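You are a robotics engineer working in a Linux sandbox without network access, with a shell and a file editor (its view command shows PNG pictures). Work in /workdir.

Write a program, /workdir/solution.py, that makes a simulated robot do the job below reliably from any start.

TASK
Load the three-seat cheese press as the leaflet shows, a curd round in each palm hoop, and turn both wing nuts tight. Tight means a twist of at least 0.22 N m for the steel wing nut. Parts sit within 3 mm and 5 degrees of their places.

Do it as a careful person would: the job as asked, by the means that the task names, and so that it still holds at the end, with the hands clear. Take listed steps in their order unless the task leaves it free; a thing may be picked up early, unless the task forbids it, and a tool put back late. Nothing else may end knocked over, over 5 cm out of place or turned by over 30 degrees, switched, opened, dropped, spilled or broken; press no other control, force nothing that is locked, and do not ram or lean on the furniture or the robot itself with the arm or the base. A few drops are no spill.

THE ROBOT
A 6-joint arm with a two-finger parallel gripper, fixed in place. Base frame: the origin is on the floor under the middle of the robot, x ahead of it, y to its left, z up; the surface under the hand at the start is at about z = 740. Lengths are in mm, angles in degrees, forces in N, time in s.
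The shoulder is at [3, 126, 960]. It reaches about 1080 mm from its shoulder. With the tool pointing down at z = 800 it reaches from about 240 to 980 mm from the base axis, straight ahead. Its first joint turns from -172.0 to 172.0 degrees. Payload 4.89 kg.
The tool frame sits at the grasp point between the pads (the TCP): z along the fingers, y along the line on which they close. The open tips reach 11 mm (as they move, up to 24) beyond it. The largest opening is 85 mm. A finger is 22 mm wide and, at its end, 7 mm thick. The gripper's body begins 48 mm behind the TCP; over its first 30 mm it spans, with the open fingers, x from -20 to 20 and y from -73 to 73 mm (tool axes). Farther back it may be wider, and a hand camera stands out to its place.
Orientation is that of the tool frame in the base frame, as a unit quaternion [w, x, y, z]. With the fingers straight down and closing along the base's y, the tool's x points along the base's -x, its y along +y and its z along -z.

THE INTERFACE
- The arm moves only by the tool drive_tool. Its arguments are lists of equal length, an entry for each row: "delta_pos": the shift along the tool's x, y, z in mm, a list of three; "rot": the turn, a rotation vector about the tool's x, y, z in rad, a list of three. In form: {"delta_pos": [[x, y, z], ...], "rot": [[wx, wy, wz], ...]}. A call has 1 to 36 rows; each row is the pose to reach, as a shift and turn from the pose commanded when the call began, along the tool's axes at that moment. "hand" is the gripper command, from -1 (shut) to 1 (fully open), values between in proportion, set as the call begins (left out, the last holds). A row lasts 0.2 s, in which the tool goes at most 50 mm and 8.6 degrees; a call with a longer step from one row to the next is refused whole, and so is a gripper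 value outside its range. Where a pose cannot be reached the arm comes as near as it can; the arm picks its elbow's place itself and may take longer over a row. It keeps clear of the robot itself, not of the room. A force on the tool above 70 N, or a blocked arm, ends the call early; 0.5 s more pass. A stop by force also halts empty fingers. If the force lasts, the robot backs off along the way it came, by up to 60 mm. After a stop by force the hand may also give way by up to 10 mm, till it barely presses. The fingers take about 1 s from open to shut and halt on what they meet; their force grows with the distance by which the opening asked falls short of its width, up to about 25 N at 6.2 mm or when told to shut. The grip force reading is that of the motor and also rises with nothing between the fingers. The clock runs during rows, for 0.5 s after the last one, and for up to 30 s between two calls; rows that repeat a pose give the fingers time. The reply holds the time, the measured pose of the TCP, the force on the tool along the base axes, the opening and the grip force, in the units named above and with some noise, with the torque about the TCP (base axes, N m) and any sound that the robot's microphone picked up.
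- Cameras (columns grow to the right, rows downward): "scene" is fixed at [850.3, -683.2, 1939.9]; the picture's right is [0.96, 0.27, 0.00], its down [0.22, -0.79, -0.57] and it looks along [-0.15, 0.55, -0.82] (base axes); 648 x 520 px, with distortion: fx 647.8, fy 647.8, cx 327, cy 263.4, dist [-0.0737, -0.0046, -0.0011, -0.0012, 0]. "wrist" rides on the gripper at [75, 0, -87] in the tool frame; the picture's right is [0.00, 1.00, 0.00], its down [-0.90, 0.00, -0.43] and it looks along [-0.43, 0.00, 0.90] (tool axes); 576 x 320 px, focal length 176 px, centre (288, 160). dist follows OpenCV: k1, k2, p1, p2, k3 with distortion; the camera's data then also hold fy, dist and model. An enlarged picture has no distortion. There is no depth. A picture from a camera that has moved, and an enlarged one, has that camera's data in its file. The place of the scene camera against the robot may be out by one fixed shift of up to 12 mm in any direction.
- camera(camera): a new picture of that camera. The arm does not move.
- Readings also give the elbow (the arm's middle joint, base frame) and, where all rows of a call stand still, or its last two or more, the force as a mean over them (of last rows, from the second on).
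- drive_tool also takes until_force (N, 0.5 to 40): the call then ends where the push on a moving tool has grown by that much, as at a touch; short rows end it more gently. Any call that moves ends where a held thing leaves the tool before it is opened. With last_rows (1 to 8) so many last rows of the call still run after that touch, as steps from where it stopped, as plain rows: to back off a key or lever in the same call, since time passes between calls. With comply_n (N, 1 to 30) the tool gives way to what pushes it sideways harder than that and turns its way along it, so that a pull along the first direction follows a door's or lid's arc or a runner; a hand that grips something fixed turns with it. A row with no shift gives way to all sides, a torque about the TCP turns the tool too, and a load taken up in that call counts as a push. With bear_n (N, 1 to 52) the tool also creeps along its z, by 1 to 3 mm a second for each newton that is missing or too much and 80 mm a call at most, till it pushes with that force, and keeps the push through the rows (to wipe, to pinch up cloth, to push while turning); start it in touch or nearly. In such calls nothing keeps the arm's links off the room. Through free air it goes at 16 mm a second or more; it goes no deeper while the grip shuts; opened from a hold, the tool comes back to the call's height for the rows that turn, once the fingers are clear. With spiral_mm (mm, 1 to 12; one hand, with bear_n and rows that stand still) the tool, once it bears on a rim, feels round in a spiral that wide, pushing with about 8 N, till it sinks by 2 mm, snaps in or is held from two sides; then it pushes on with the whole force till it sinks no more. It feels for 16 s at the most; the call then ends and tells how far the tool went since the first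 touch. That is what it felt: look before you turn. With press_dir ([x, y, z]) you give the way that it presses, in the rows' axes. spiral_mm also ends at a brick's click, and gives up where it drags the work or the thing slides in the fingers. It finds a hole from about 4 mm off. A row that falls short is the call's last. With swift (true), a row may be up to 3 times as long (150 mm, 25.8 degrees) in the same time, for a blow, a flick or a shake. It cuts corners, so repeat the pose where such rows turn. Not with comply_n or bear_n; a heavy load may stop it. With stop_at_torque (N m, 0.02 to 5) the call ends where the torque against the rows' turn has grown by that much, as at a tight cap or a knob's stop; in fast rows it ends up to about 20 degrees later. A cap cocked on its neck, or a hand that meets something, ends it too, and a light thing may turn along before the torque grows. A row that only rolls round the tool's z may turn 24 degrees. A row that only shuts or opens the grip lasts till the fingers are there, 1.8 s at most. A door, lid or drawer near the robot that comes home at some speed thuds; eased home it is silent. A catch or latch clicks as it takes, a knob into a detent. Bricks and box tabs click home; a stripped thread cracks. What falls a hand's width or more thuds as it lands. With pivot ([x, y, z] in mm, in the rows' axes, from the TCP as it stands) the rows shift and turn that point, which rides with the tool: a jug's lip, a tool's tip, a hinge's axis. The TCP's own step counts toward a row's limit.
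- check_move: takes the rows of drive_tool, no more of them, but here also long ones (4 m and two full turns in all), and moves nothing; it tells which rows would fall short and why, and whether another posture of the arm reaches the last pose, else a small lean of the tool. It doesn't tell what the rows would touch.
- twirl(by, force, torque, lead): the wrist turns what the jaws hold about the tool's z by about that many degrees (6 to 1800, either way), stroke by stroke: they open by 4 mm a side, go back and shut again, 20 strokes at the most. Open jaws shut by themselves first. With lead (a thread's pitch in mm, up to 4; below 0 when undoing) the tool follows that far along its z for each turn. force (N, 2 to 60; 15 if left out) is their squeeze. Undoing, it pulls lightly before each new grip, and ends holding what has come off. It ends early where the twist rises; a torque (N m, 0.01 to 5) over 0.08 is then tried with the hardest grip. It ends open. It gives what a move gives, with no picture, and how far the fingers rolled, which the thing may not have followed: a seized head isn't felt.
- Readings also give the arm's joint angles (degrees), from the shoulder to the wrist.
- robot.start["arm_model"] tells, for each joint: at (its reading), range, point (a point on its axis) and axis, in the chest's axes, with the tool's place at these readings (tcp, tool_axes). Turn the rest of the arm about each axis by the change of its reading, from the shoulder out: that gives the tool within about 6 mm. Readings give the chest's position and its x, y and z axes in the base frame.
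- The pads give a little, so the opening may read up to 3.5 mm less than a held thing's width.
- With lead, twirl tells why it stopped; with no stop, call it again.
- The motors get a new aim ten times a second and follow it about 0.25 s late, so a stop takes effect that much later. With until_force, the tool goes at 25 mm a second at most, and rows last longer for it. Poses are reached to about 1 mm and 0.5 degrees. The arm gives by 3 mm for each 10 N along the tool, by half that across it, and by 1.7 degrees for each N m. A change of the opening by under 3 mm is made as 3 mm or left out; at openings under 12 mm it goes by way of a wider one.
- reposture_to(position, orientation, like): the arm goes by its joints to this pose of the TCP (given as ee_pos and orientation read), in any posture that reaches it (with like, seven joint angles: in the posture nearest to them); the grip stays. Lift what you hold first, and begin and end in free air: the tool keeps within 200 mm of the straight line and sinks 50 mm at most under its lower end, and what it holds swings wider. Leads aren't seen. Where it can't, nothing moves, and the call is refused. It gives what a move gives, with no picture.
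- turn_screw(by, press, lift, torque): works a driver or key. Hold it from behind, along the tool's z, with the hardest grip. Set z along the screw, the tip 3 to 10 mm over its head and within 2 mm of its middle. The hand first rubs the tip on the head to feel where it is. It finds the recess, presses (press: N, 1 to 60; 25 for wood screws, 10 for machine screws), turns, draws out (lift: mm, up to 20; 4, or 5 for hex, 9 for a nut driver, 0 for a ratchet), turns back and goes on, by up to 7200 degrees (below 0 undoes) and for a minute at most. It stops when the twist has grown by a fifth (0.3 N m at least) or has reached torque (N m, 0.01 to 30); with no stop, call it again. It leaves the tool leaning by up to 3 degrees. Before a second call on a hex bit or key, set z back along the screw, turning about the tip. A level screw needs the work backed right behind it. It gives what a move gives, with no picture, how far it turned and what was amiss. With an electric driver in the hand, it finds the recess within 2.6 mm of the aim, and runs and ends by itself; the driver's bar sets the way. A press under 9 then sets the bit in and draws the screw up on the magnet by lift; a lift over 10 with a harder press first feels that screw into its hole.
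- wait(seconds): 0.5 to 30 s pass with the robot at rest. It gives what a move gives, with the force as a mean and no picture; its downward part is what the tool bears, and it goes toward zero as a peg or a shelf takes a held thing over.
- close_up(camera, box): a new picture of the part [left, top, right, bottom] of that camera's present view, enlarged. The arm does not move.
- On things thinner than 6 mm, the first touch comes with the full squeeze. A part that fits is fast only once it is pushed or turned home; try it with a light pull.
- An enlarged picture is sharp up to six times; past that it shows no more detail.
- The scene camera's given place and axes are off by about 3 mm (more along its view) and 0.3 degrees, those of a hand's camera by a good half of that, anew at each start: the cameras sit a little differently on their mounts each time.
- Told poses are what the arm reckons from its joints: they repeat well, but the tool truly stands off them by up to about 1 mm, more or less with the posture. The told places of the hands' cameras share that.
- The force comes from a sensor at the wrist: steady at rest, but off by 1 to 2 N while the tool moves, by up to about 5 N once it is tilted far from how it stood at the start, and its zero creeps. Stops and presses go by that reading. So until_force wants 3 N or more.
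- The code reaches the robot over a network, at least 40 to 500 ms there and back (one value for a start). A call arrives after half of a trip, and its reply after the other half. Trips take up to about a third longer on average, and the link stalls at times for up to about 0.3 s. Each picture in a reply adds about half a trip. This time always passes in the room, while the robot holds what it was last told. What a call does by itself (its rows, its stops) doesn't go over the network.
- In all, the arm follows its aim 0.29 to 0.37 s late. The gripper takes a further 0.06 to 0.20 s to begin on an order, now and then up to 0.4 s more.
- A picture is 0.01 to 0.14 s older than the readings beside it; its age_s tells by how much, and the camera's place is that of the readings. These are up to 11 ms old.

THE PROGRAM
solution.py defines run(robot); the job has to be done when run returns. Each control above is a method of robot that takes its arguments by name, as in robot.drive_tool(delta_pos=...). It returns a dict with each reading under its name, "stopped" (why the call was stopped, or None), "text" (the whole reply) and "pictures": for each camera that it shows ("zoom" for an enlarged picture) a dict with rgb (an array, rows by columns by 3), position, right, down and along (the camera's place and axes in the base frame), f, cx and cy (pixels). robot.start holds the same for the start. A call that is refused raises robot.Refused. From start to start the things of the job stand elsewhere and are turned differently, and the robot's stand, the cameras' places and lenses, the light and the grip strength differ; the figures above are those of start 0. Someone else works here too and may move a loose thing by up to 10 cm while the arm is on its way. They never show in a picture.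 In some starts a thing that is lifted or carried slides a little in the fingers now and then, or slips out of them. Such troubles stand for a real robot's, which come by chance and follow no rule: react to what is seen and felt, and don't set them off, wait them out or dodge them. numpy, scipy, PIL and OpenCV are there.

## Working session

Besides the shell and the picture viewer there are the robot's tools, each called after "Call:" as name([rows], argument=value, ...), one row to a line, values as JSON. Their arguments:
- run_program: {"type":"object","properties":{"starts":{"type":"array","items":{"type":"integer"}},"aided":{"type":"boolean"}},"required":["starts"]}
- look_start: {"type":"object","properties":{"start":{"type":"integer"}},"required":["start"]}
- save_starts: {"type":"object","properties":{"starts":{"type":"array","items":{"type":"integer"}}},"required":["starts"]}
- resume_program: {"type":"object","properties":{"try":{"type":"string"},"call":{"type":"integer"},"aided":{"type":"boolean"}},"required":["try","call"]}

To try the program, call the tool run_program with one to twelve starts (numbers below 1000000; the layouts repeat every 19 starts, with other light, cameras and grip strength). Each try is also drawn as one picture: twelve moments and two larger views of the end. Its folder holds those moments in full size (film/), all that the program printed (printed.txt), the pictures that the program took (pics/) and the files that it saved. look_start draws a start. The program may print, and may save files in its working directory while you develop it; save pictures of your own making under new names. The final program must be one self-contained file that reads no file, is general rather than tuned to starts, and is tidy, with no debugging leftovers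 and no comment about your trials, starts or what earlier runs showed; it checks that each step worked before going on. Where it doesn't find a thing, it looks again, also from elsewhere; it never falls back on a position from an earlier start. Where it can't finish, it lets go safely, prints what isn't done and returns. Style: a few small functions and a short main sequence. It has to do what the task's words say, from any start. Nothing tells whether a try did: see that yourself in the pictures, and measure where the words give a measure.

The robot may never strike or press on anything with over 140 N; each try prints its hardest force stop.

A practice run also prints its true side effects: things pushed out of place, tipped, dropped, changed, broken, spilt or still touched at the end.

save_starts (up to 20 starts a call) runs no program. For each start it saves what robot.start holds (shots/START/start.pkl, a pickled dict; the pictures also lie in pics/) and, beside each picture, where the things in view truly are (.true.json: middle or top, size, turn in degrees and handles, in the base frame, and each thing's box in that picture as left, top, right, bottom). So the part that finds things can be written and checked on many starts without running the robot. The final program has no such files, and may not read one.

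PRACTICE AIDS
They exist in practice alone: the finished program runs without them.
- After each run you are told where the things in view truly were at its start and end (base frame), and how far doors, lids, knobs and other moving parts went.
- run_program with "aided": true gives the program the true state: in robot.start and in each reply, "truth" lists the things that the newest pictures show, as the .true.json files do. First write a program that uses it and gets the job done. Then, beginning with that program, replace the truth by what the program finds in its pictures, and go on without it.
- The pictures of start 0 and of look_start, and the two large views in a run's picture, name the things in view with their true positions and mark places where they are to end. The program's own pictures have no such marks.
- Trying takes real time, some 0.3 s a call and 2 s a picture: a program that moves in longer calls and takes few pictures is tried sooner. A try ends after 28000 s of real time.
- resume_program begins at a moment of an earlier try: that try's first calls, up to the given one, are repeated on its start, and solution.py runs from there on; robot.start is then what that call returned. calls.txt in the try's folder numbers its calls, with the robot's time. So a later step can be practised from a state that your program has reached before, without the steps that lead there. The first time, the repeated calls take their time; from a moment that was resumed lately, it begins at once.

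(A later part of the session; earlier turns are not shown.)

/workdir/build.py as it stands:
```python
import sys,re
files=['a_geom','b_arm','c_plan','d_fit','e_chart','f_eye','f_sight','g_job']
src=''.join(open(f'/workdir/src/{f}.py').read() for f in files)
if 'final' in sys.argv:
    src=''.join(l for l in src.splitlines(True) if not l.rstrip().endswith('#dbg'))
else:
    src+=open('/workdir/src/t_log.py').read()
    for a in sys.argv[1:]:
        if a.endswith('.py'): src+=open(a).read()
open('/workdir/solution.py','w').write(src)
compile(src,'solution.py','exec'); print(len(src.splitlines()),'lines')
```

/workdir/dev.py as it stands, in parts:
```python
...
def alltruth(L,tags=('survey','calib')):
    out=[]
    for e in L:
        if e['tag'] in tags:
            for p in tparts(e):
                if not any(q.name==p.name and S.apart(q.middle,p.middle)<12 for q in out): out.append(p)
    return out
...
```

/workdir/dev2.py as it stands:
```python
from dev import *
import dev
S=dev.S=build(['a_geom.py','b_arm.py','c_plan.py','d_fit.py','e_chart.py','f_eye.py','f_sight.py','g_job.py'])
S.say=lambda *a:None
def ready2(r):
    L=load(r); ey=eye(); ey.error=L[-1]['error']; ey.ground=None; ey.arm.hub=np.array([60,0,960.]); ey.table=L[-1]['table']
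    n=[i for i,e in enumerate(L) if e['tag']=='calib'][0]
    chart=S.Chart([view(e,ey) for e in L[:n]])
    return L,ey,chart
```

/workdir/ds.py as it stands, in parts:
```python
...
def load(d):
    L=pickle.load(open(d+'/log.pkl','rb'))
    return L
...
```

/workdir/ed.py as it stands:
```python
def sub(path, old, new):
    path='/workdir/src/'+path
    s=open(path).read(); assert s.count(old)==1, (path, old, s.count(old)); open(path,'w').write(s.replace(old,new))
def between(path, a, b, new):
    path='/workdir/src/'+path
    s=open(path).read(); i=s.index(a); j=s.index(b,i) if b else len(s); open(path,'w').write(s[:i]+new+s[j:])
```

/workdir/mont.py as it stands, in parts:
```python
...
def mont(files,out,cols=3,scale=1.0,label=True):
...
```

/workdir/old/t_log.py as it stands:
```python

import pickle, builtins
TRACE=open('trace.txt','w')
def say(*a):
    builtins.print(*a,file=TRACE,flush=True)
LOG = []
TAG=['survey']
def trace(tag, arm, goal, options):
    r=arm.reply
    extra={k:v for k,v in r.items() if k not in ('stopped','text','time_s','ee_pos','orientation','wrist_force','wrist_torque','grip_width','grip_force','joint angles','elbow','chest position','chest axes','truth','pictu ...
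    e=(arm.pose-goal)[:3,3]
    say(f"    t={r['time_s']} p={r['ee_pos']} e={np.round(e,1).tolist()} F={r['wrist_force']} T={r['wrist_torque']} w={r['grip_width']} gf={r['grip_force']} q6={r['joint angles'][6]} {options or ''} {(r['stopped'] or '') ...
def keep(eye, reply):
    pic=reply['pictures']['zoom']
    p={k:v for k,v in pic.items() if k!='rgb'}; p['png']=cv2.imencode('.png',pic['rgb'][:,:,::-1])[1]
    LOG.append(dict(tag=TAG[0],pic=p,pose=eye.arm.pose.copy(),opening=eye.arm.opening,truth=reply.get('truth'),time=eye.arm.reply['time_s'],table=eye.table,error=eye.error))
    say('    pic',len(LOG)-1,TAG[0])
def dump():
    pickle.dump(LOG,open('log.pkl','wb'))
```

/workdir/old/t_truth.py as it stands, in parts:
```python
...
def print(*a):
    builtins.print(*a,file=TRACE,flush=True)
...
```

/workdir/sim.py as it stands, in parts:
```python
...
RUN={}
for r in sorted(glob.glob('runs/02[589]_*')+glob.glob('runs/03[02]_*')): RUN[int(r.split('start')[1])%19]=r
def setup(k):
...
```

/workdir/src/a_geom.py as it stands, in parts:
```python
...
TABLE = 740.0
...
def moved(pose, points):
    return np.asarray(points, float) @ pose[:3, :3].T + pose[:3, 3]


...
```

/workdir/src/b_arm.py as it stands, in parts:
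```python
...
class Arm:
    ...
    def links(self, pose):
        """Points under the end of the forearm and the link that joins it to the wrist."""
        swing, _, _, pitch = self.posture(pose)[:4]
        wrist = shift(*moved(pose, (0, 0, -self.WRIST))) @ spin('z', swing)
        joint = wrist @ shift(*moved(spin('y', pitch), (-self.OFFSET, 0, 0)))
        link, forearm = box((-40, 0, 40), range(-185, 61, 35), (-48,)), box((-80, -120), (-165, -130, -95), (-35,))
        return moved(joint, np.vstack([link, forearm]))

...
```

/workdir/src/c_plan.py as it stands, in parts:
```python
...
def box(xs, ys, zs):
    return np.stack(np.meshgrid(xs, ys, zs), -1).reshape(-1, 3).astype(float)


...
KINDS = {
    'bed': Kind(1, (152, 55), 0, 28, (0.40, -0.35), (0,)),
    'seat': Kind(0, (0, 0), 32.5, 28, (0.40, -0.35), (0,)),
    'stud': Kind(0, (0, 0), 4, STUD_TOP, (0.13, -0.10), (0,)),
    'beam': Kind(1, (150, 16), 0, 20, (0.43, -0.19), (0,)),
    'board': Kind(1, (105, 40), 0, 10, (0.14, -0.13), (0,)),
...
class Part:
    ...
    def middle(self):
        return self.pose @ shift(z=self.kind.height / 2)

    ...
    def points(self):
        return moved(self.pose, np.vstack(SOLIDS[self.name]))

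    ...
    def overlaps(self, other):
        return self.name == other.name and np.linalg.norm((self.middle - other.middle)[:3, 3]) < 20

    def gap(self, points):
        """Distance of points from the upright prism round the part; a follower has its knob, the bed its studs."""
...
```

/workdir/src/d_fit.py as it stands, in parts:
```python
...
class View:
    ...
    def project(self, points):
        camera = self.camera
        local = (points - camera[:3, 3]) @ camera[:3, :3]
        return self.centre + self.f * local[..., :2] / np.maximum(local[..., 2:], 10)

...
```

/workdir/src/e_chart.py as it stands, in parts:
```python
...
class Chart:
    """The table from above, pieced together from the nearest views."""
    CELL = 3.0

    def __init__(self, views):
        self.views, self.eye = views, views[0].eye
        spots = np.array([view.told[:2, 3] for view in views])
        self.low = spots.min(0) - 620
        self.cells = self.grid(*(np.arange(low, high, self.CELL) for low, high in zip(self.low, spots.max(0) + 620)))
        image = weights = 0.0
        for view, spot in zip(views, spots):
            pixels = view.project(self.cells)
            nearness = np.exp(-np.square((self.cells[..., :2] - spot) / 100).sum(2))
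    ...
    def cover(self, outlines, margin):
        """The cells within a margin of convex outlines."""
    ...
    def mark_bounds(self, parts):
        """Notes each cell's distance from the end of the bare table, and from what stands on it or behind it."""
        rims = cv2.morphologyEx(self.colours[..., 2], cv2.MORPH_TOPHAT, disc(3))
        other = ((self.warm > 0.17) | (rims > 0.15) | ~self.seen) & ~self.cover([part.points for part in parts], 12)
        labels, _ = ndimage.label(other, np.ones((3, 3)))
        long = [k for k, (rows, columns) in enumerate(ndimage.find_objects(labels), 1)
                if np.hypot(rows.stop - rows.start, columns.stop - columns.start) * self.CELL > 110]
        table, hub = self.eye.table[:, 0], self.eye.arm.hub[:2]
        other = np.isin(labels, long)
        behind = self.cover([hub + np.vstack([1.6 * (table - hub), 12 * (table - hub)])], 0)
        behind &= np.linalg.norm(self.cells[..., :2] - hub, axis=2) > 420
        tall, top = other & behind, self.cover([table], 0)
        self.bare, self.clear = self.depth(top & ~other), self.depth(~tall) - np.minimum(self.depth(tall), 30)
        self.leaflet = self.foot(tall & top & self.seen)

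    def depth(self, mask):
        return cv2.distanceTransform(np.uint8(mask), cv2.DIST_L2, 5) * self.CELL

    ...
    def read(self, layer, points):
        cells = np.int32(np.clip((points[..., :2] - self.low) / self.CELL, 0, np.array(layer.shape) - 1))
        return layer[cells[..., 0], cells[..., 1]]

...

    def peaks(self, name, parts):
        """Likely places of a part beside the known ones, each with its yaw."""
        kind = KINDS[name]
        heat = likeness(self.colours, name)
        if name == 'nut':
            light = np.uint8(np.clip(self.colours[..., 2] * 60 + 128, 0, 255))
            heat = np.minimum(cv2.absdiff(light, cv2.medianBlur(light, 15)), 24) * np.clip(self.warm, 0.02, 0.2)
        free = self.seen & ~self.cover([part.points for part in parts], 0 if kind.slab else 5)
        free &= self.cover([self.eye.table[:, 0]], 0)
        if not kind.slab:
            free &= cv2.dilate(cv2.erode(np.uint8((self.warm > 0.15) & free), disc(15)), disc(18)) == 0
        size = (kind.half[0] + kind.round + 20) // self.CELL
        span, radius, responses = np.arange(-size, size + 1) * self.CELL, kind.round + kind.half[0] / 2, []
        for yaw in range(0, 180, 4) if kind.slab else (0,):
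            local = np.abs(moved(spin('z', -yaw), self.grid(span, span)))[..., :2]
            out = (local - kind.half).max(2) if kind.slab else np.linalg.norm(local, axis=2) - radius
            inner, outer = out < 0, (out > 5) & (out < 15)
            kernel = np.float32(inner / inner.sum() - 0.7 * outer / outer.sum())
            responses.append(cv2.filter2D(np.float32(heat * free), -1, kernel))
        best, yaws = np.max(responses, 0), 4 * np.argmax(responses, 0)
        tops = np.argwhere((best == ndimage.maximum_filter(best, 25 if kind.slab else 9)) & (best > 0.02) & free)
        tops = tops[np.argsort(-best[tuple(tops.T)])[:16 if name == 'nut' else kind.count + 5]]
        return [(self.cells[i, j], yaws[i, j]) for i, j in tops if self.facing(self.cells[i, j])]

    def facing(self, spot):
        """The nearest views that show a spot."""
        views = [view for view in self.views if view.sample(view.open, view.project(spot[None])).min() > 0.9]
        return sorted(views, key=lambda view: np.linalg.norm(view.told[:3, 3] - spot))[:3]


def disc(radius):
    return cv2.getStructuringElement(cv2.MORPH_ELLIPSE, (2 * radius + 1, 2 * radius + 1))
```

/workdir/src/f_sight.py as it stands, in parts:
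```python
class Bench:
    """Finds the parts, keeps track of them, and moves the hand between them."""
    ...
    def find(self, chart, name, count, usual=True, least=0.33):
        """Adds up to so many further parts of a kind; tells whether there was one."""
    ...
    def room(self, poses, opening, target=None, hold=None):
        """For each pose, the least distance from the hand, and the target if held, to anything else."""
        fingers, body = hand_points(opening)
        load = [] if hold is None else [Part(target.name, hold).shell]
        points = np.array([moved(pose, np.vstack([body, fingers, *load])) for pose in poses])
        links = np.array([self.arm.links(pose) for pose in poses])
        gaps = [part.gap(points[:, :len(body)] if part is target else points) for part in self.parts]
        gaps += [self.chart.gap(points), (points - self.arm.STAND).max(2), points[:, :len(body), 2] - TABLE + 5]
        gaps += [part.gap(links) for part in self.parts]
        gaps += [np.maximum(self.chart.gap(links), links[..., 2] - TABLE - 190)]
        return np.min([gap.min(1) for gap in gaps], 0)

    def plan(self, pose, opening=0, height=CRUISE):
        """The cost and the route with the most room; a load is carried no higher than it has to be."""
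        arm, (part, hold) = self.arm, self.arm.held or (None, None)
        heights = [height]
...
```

View /workdir/tmp/m.png

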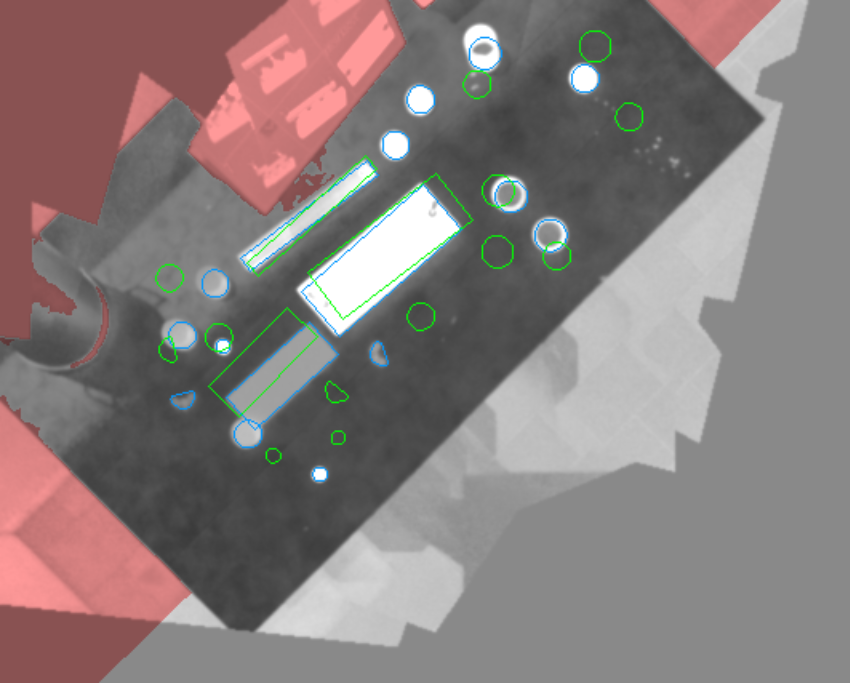

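```bash
cd /workdir && cat > t31.py <<'EOF'
from dev2 import *
import os
res=[]
for r in sorted(glob.glob('runs/016_*')+glob.glob('runs/02[5-9]_*')+glob.glob('runs/03[02]_*')):
    if not os.path.exists(r+'/log.pkl'): continue
    s=int(r.split('start')[1])
    if s in [a[0] for a in res]: continue
    try: L,ey,chart=ready2(r)
    except Exception as e: continue
    P=alltruth(L); chart.mark_bounds(P)
    m=min(chart.gap(p.middle[None,:3,3]+(0,0,60)).min() for p in P)
    near=chart.cover([np.vstack([p.points for p in P])],0)&~chart.cover([p.points for p in P],25)
    im=np.uint8(np.clip(np.dstack([chart.warm*400+80]*3),0,255)); im[chart.clear<=0]=im[chart.clear<=0]*np.array([.5,.5,1.0])
    c=np.int32((np.mean([p.middle[:2,3] for p in P],0)-chart.low)/3); im=im[max(c[0]-190,0):c[0]+190,max(c[1]-220,0):c[1]+220][::-1,::-1].copy(); cv2.putText(im,str(s),(4,22),0,.8,(0,255,255),2)
    res.append((s,round(m),round(float(np.percentile(chart.warm[near],98)),2),chart.leaflet is not None,im))
builtins.print([a[:4] for a in sorted(res,key=lambda a:-a[2])])
mont([a[4] for a in sorted(res,key=lambda a:-a[2])[:8]],'tmp/m.png',4,0.9)
EOF
export OMP_NUM_THREADS=1 OPENBLAS_NUM_THREADS=1; python t31.py
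```

```text
[(43, 97, 0.37, True), (62, 94, 0.36, True), (34, 65, 0.35, True), (15, 65, 0.34, True), (24, 97, 0.33, True), (5, 94, 0.33, True), (27, 48, 0.33, True), (46, 46, 0.32, True), (8, 45, 0.29, True), (18, 77, 0.13, True), (20, 32, 0.13, False), (19, 79, 0.12, True), (14, 61, 0.11, True), (33, 59, 0.08, True), (51, 81, 0.06, True), (6, 70, 0.06, True), (25, 68, 0.06, True), (38, 72, 0.06, True), (32, 80, 0.06, True), (10, 84, 0.05, True), (13, 81, 0.05, True), (9, 71, 0.05, True), (16, 66, 0.05, True), (45, 75, 0.05, True), (28, 65, 0.05, True), (29, 84, 0.05, True), (31, 104, 0.05, True), (35, 68, 0.05, True), (12, 106, 0.04, True), (17, 113, 0.04, True), (2, 91, 0.04, True), (4, 67, 0.04, True), (11, 69, 0.04, True), (21, 90, 0.04, True), (23, 67, 0.04, True), (30, 69, 0.04, True), (3, 58, 0.03, True), (22, 60, 0.03, True), (36, 113, 0.03, True)]
```

View /workdir/tmp/m.png

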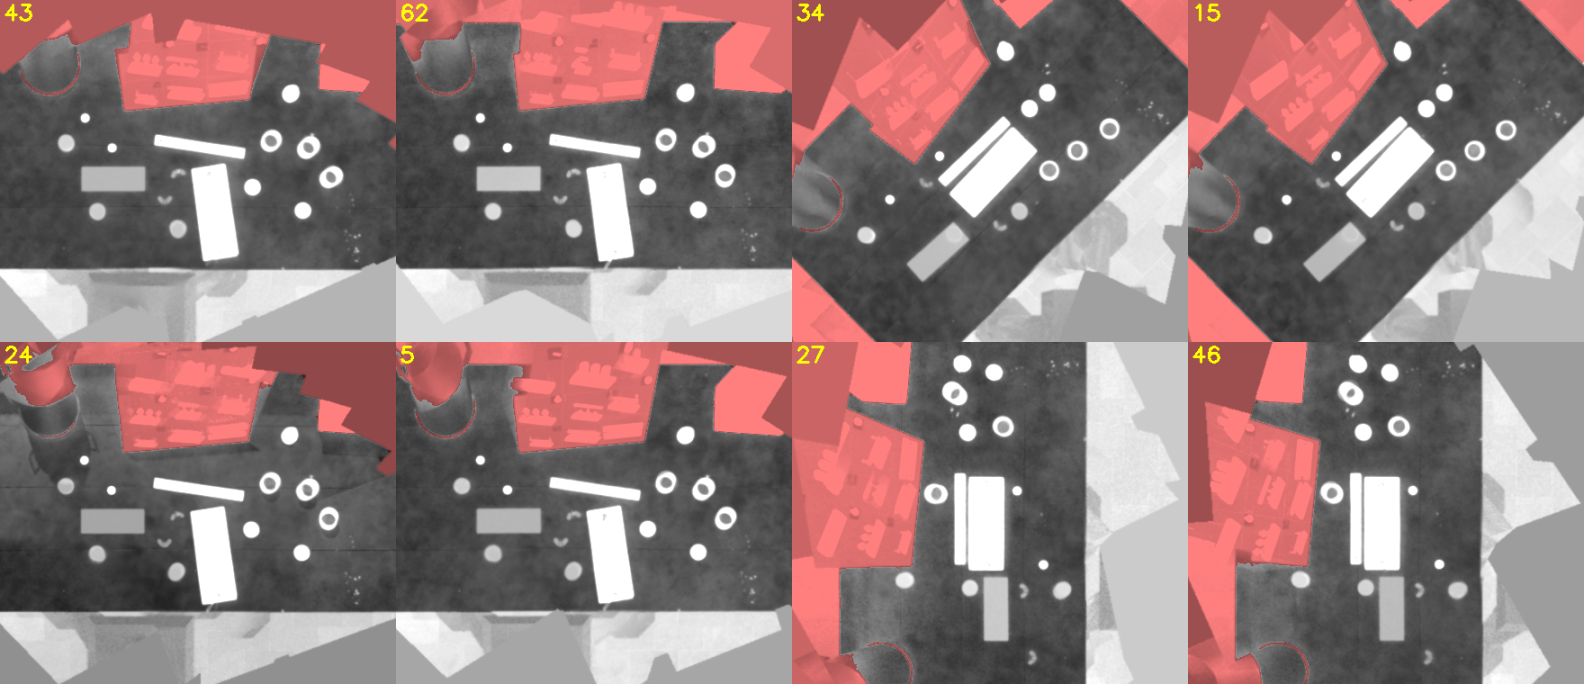

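```bash
cd /workdir && cat > t32.py <<'EOF'
from dev2 import *
import os
res=[]
for r in sorted(glob.glob('runs/016_*')+glob.glob('runs/02[5-9]_*')+glob.glob('runs/03[02]_*')):
    if not os.path.exists(r+'/log.pkl'): continue
    s=int(r.split('start')[1])
    if s in [a[0] for a in res]: continue
    try: L,ey,chart=ready2(r)
    except Exception as e: continue
    P=alltruth(L); chart.mark_bounds(P); old=chart.clear<=0; lf=chart.leaflet
    low=0
    if lf is not None:
        q=S.moved(lf,S.box(np.arange(10,120,4),np.arange(-130,131,4),(0,))); low=np.percentile(chart.read(chart.warm,q),2)
    w=chart.warm; chart.warm=w-0.05; chart.mark_bounds(P); chart.warm=w; new=chart.clear<=0
    zone=chart.cover([np.vstack([p.points for p in P])],200)
    im=np.uint8(np.clip(np.dstack([chart.warm*400+80]*3),0,255)); im[new]=im[new]*np.array([.5,.5,1.0]); im[old&~new]=(255,200,0)
    c=np.int32((np.mean([p.middle[:2,3] for p in P],0)-chart.low)/3); im=im[max(c[0]-190,0):c[0]+190,max(c[1]-220,0):c[1]+220][::-1,::-1].copy(); cv2.putText(im,str(s),(4,22),0,.8,(0,255,255),2)
    res.append((s,round(float(low),2),int((old&~new&zone).sum()),chart.leaflet is not None,im))
builtins.print([a[:4] for a in sorted(res,key=lambda a:-a[2])])
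mont([a[4] for a in sorted(res,key=lambda a:-a[2])[:8]],'tmp/m.png',4,0.9)
EOF
export OMP_NUM_THREADS=1 OPENBLAS_NUM_THREADS=1; python t32.py; cat tmp/s0.txt tmp/s1.txt | grep -v "\[\]$\|none" | cut -c1-250; cat tmp/s0.txt tmp/s1.txt | wc -l
```

```text
[(20, 0.0, 641, True), (18, 0.34, 344, True), (46, 0.32, 324, True), (13, 0.34, 235, True), (8, 0.29, 235, True), (25, 0.32, 234, True), (19, 0.29, 226, True), (43, 0.35, 222, True), (28, 0.34, 220, True), (51, 0.37, 210, True), (38, 0.32, 187, True), (27, 0.33, 186, True), (24, 0.3, 185, True), (11, 0.35, 184, True), (12, 0.34, 182, True), (45, 0.34, 180, True), (33, 0.33, 180, True), (10, 0.36, 176, True), (34, 0.35, 168, True), (16, 0.38, 167, True), (5, 0.31, 162, True), (62, 0.32, 160, True), (6, 0.35, 155, True), (21, 0.34, 155, True), (29, 0.35, 152, True), (15, 0.34, 150, True), (2, 0.33, 145, True), (3, 0.37, 145, True), (32, 0.37, 145, True), (4, 0.32, 143, True), (14, 0.32, 141, True), (30, 0.35, 139, True), (17, 0.4, 133, True), (23, 0.34, 128, True), (31, 0.33, 128, True), (36, 0.35, 128, True), (35, 0.37, 123, True), (22, 0.32, 117, True), (9, 0.31, 96, True)]
1 4 [('grasp', 'beam', -8, 10, [649.0, 425.0]), ('route', 'beam', -8, 4, 10, False), ('route', 'beam', -11, 3, 25, True)]
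1 6 [('grasp', 'beam', -8, 10, [646.0, 427.0]), ('route', 'beam', -8, 16, 22, False)]
18
```

View /workdir/tmp/m.png

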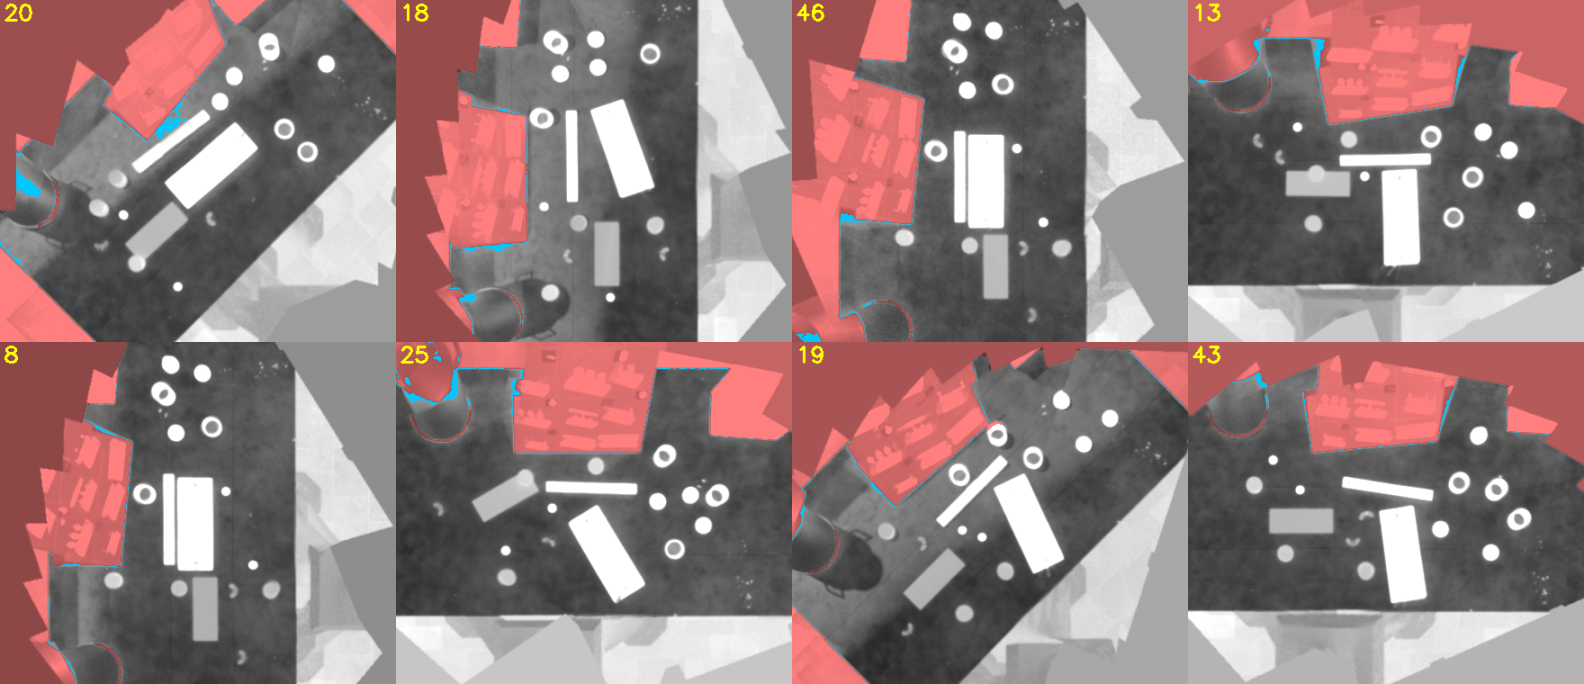

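```bash
cd /workdir && python - <<'EOF'
from ed import *
sub('e_chart.py','''    CELL = 3.0
''','''    CELL = 3.0
    WARM = 0.22    # a cell this much redder than the table is something else
''')
sub('e_chart.py','''        other = ((self.warm > 0.17) | (rims > 0.15) | ~self.seen) & ~self.cover([part.points for part in parts], 12)
''','''        other = (self.warm > self.WARM) | (rims > 0.15) | ~self.seen
        other &= ~self.cover([part.points for part in parts], 12)
''')
sub('e_chart.py','(self.warm > 0.15) & free','(self.warm > self.WARM) & free')
sub('f_sight.py','''        gaps += [self.chart.gap(points), (points - self.arm.STAND).max(2), points[:, :len(body), 2] - TABLE + 5]
        gaps += [part.gap(links) for part in self.parts]
        gaps += [np.maximum(self.chart.gap(links), links[..., 2] - TABLE - 190)]
        return np.min([gap.min(1) for gap in gaps], 0)
''','''        gaps += [part.gap(links) for part in self.parts]
        gaps += [(points - self.arm.STAND).max(2), points[:, :len(body), 2] - TABLE + 5]
        known = np.hstack(gaps).min(1)
        charted = np.hstack([self.chart.gap(points), np.maximum(self.chart.gap(links), links[..., 2] - TABLE - 190)]).min(1)
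        # the parts still count where the chart leaves no room
        return np.minimum(known + 1.5 * np.minimum(charted, 0), charted)
'''.replace('''        charted = np.hstack([self.chart.gap(points), np.maximum(self.chart.gap(links), links[..., 2] - TABLE - 190)]).min(1)
''','''        overhead = np.maximum(self.chart.gap(links), links[..., 2] - TABLE - 190)
        charted = np.hstack([self.chart.gap(points), overhead]).min(1)
'''))
EOF
python build.py; cat > t33.py <<'EOF'
from dev2 import *
import os
seen=set()
for r in sorted(glob.glob('runs/016_*')+glob.glob('runs/02[5-9]_*')+glob.glob('runs/03[02]_*')):
    s=int(r.split('start')[1])
    if s in seen or not os.path.exists(r+'/log.pkl'): continue
    try: L,ey,chart=ready2(r)
    except Exception: continue
    seen.add(s); P=alltruth(L); known=[p for p in P if p.name in('bed','beam','board')]; out=[]
    for name in ('follower','hoop','curd','collar','nut'):
        pk=chart.peaks(name,known)
        for p in P:
            if p.name==name and p.pose[2,3]<741 or p.name==name=='nut':
                k=[i for i,(sp,_) in enumerate(pk) if np.hypot(*(sp[:2]-p.middle[:2,3]))<16]
                out.append(k[0] if k else name)
        known+=[p for p in P if p.name==name]
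    builtins.print(s,[o for o in out if isinstance(o,str) or o>2],end='; ',flush=True)
EOF
export OMP_NUM_THREADS=1 OPENBLAS_NUM_THREADS=1; python t33.py; echo; cat tmp/s0.txt tmp/s1.txt | grep -v "\[\]$\|none" | cut -c1-250; cat tmp/s0.txt tmp/s1.txt | wc -l
```

```text
1527 lines
10 [3, 'hoop', 5]; 12 [3, 8]; 13 []; 17 []; 18 [11]; 19 [3, 8, 3]; 24 [5]; 43 [3]; 51 [3, 3]; 6 [3, 9, 'nut']; 8 [5]; 9 [3, 4, 3]; 2 [3, 4]; 3 [4, 3]; 4 [4, 'nut']; 5 [3]; 11 [3, 3]; 14 [4, 3, 3]; 15 [3, 4]; 16 [3, 6]; 20 [3]; 21 [3, 'nut', 'nut']; 22 [3, 3]; 23 [4, 8]; 25 [3, 6, 13]; 27 ['hoop', 7]; 38 [3, 11]; 45 [7, 6]; 46 []; 62 [4]; 28 [3, 4]; 29 [4]; 30 [6]; 31 [3, 6, 4]; 32 [4]; 33 [3, 4, 4]; 34 [4, 5, 5, 6]; 35 []; 36 []; 
1 4 [('grasp', 'beam', -8, 10, [649.0, 425.0]), ('route', 'beam', -8, 4, 10, False), ('route', 'beam', -11, 3, 25, True)]
1 6 [('grasp', 'beam', -8, 10, [646.0, 427.0]), ('route', 'beam', -8, 16, 22, False)]
22
```

```bash
cd /workdir && cat > t34.py <<'EOF'
from dev2 import *
import os
for r in ['runs/016_start6','runs/025_start4','runs/030_start21','runs/016_start10','runs/030_start27','runs/025_start6','runs/029_start4']:
    L,ey,chart=ready2(r); P=alltruth(L)
    b=S.Bench.__new__(S.Bench); b.parts=[]; b.doubts=[]
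    for name,kind in S.KINDS.items():
        if name=='nut': pk=chart.peaks(name,b.parts)
        if kind.count: b.find(chart,name,kind.count)
    miss=[(p.name,np.round(p.middle[:2,3]).tolist()) for p in P if not any(p.overlaps(q) for q in b.parts)]
    d=[min((round(np.hypot(*(sp[:2]-p.middle[:2,3]))),i) for i,(sp,_) in enumerate(pk)) for p in P if p.name=='nut']
    builtins.print(r,miss,d,sum(e['tag']=='survey' for e in L),len(chart.views),flush=True)
EOF
export OMP_NUM_THREADS=1 OPENBLAS_NUM_THREADS=1; python t34.py
```

```text
runs/016_start6 [('nut', [431.0, -47.0])] [(7, 9), (255, 12)] 12 12
runs/025_start4 [('nut', [343.0, 669.0])] [(1, 2), (138, 2)] 17 7
runs/030_start21 [('hoop', [627.0, 149.0]), ('curd', [513.0, 261.0]), ('follower', [627.0, 150.0]), ('hoop', [512.0, 260.0]), ('curd', [569.0, 204.0]), ('follower', [570.0, 205.0]), ('hoop', [570.0, 204.0]), ('curd', [628.0, 150.0]), ('follower', [512.0, 260.0]), ('beam', [571.0, 204.0]), ('collar', [663.0, 115.0]), ('collar', [477.0, 295.0]), ('nut', [664.0, 115.0]), ('nut', [551.0, 332.0])] [(3, 0), (2, 1), (248, 0), (29, 0)] 14 7
runs/016_start10 [] [(5, 2), (2, 5)] 11 11
runs/030_start27 [] [(3, 6), (2, 1)] 7 7
runs/025_start6 [] [(2, 3), (6, 6)] 8 8
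runs/029_start4 [] [(3, 1), (4, 13)] 7 7
```

```bash
cd /workdir && sed -i "s/\[:16 if name == 'nut' else kind.count + 5\]/[:30 if name == 'nut' else kind.count + 5]/" src/e_chart.py && sed -i "s#for r in \[.*\]:#for r in ['runs/016_start6','runs/025_start4','runs/032_start32','runs/032_start35']:#" t34.py && export OMP_NUM_THREADS=1 OPENBLAS_NUM_THREADS=1; time python t34.py; cat > t35.py <<'EOF'
from dev2 import *
ims=[]
for r,xy in (('runs/016_start6',(431,-47)),('runs/025_start4',(343,669))):
    L,ey,chart=ready2(r)
    for v in chart.facing(np.array([*xy,752.]))[:3]:
        q=v.project(np.array([[*xy,747.]]))[0].astype(int); im=np.pad(v.rgb,((60,60),(60,60),(0,0)))[q[1]:q[1]+120,q[0]:q[0]+120,::-1]
        ims.append(cv2.resize(im,None,fx=2,fy=2))
mont(ims,'tmp/m.png',6,1)
EOF
python t35.py
```

```text
runs/016_start6 [] [(7, 9), (4, 20)] 12 12
runs/025_start4 [] [(1, 2), (4, 17)] 17 7
runs/032_start32 [] [(2, 4), (3, 0)] 7 7
runs/032_start35 [] [(3, 1), (5, 2)] 7 7
real	0m46.452s
user	0m30.170s
sys	0m1.125s
```

View /workdir/tmp/m.png

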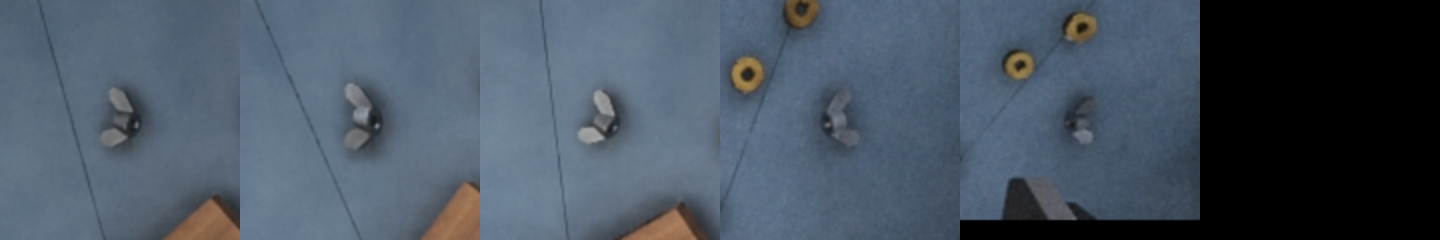

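```bash
cd /workdir && cat > t36.py <<'EOF'
from dev2 import *
import os,inspect
src=open('src/e_chart.py').read()
i=src.index('    def peaks'); j=src.index('    def facing')
code='class C:\n'+src[i:j].replace("        return [(self.cells","        self.best=best; self.free=free\n        return [(self.cells").replace('[:30 if','[:300 if')
exec(code,S.__dict__); S.Chart.peaks=S.C.peaks
rows=[]; ims=[]
for r in sorted(glob.glob('runs/016_*')+glob.glob('runs/02[5-9]_*')+glob.glob('runs/03[02]_*')):
    if not os.path.exists(r+'/log.pkl'): continue
    try: L,ey,chart=ready2(r)
    except Exception: continue
    n=[i for i,e in enumerate(L) if e['tag']=='calib'][-1]
    P=alltruth(L[:n+1]); pk=chart.peaks('nut',[p for p in P if p.name!='nut'])
    for p in P:
        if p.name=='nut':
            d,i=min((round(np.hypot(*(sp[:2]-p.middle[:2,3]))),i) for i,(sp,_) in enumerate(pk))
            rows.append((i,round(float(chart.read(chart.best,pk[i][0])),2),d,len(pk),r[5:]))
    if r[5:] in ('025_start4','016_start6','030_start25'):
        im=np.uint8(np.clip(np.dstack([chart.warm*400+80]*3),0,255))
        for k,(sp,_) in enumerate(pk[:30]): cv2.circle(im,np.int32((sp[:2]-chart.low)/3)[::-1],6,(0,0,255),1)
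        c=np.int32((np.mean([p.middle[:2,3] for p in P],0)-chart.low)/3); ims.append(im[max(c[0]-230,0):c[0]+230,max(c[1]-260,0):c[1]+260][::-1,::-1].copy())
builtins.print(len(rows),sorted(rows)[::-1][:10]); builtins.print(sorted(rows,key=lambda a:a[1])[:6]); builtins.print(sorted(rows,key=lambda a:-a[2])[:4])
mont(ims,'tmp/m.png',3,1)
EOF
export OMP_NUM_THREADS=1 OPENBLAS_NUM_THREADS=1; python t36.py
```

```text
102 [(20, 1.21, 4, 205, '016_start6'), (17, 0.65, 4, 201, '025_start4'), (13, 1.02, 9, 276, '029_start18'), (13, 1.0, 8, 186, '030_start25'), (13, 0.9, 4, 202, '029_start4'), (11, 1.29, 3, 255, '016_start18'), (11, 1.04, 2, 182, '030_start38'), (9, 1.51, 7, 205, '016_start6'), (8, 1.41, 9, 166, '016_start12'), (8, 1.13, 1, 199, '030_start23')]
[(17, 0.65, 4, 201, '025_start4'), (13, 0.9, 4, 202, '029_start4'), (13, 1.0, 8, 186, '030_start25'), (13, 1.02, 9, 276, '029_start18'), (11, 1.04, 2, 182, '030_start38'), (8, 1.12, 4, 232, '016_start19')]
[(8, 1.41, 9, 166, '016_start12'), (13, 1.02, 9, 276, '029_start18'), (7, 1.24, 8, 195, '029_start12'), (13, 1.0, 8, 186, '030_start25')]
```

View /workdir/tmp/m.png

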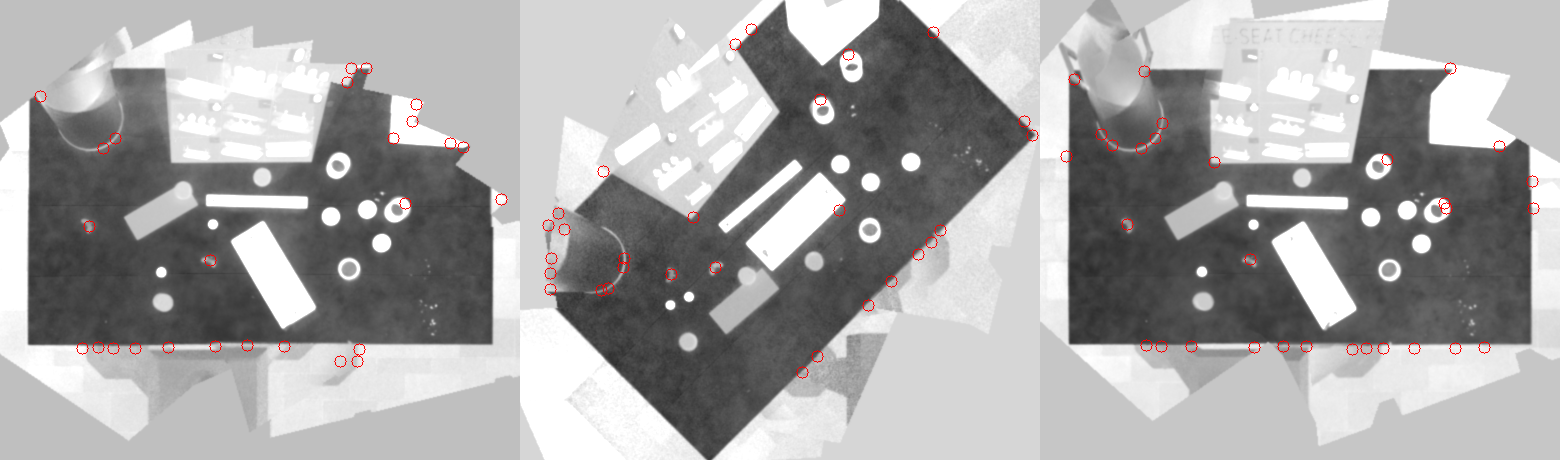

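```bash
cd /workdir && python - <<'EOF'
from ed import *
sub('e_chart.py','''        free &= self.cover([self.eye.table[:, 0]], 0)
        if not kind.slab:
            free &= cv2.dilate(cv2.erode(np.uint8((self.warm > self.WARM) & free), disc(15)), disc(18)) == 0
''','''        if not kind.slab:
            free &= cv2.dilate(cv2.erode(np.uint8((self.warm > self.WARM) & free), disc(15)), disc(18)) == 0
        free &= self.depth(self.cover([self.eye.table[:, 0]], 0)) > 15
''')
EOF
export OMP_NUM_THREADS=1 OPENBLAS_NUM_THREADS=1; python t36.py; cat tmp/s0.txt tmp/s1.txt | grep -v "\[\]$\|none" | cut -c1-250; cat tmp/s0.txt tmp/s1.txt | wc -l
```

```text
102 [(14, 1.21, 4, 163, '016_start6'), (11, 0.65, 4, 143, '025_start4'), (10, 1.29, 3, 213, '016_start18'), (9, 1.02, 9, 229, '029_start18'), (8, 1.41, 9, 124, '016_start12'), (8, 1.12, 4, 191, '016_start19'), (8, 0.9, 4, 137, '029_start4'), (7, 1.04, 2, 134, '030_start38'), (6, 1.51, 7, 163, '016_start6'), (6, 1.0, 8, 139, '030_start25')]
[(11, 0.65, 4, 143, '025_start4'), (8, 0.9, 4, 137, '029_start4'), (6, 1.0, 8, 139, '030_start25'), (9, 1.02, 9, 229, '029_start18'), (7, 1.04, 2, 134, '030_start38'), (8, 1.12, 4, 191, '016_start19')]
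[(8, 1.41, 9, 124, '016_start12'), (9, 1.02, 9, 229, '029_start18'), (4, 1.24, 8, 155, '029_start12'), (6, 1.0, 8, 139, '030_start25')]
1 4 [('grasp', 'beam', -8, 10, [649.0, 425.0]), ('route', 'beam', -8, 4, 10, False), ('route', 'beam', -11, 3, 25, True)]
1 6 [('grasp', 'beam', -8, 10, [646.0, 427.0]), ('route', 'beam', -8, 16, 22, False)]
5 4 [('grasp', 'nut', 0, 71, [532.0, -214.0])]
34
```

```bash
cd /workdir && python build.py
```

```text
1527 lines
```

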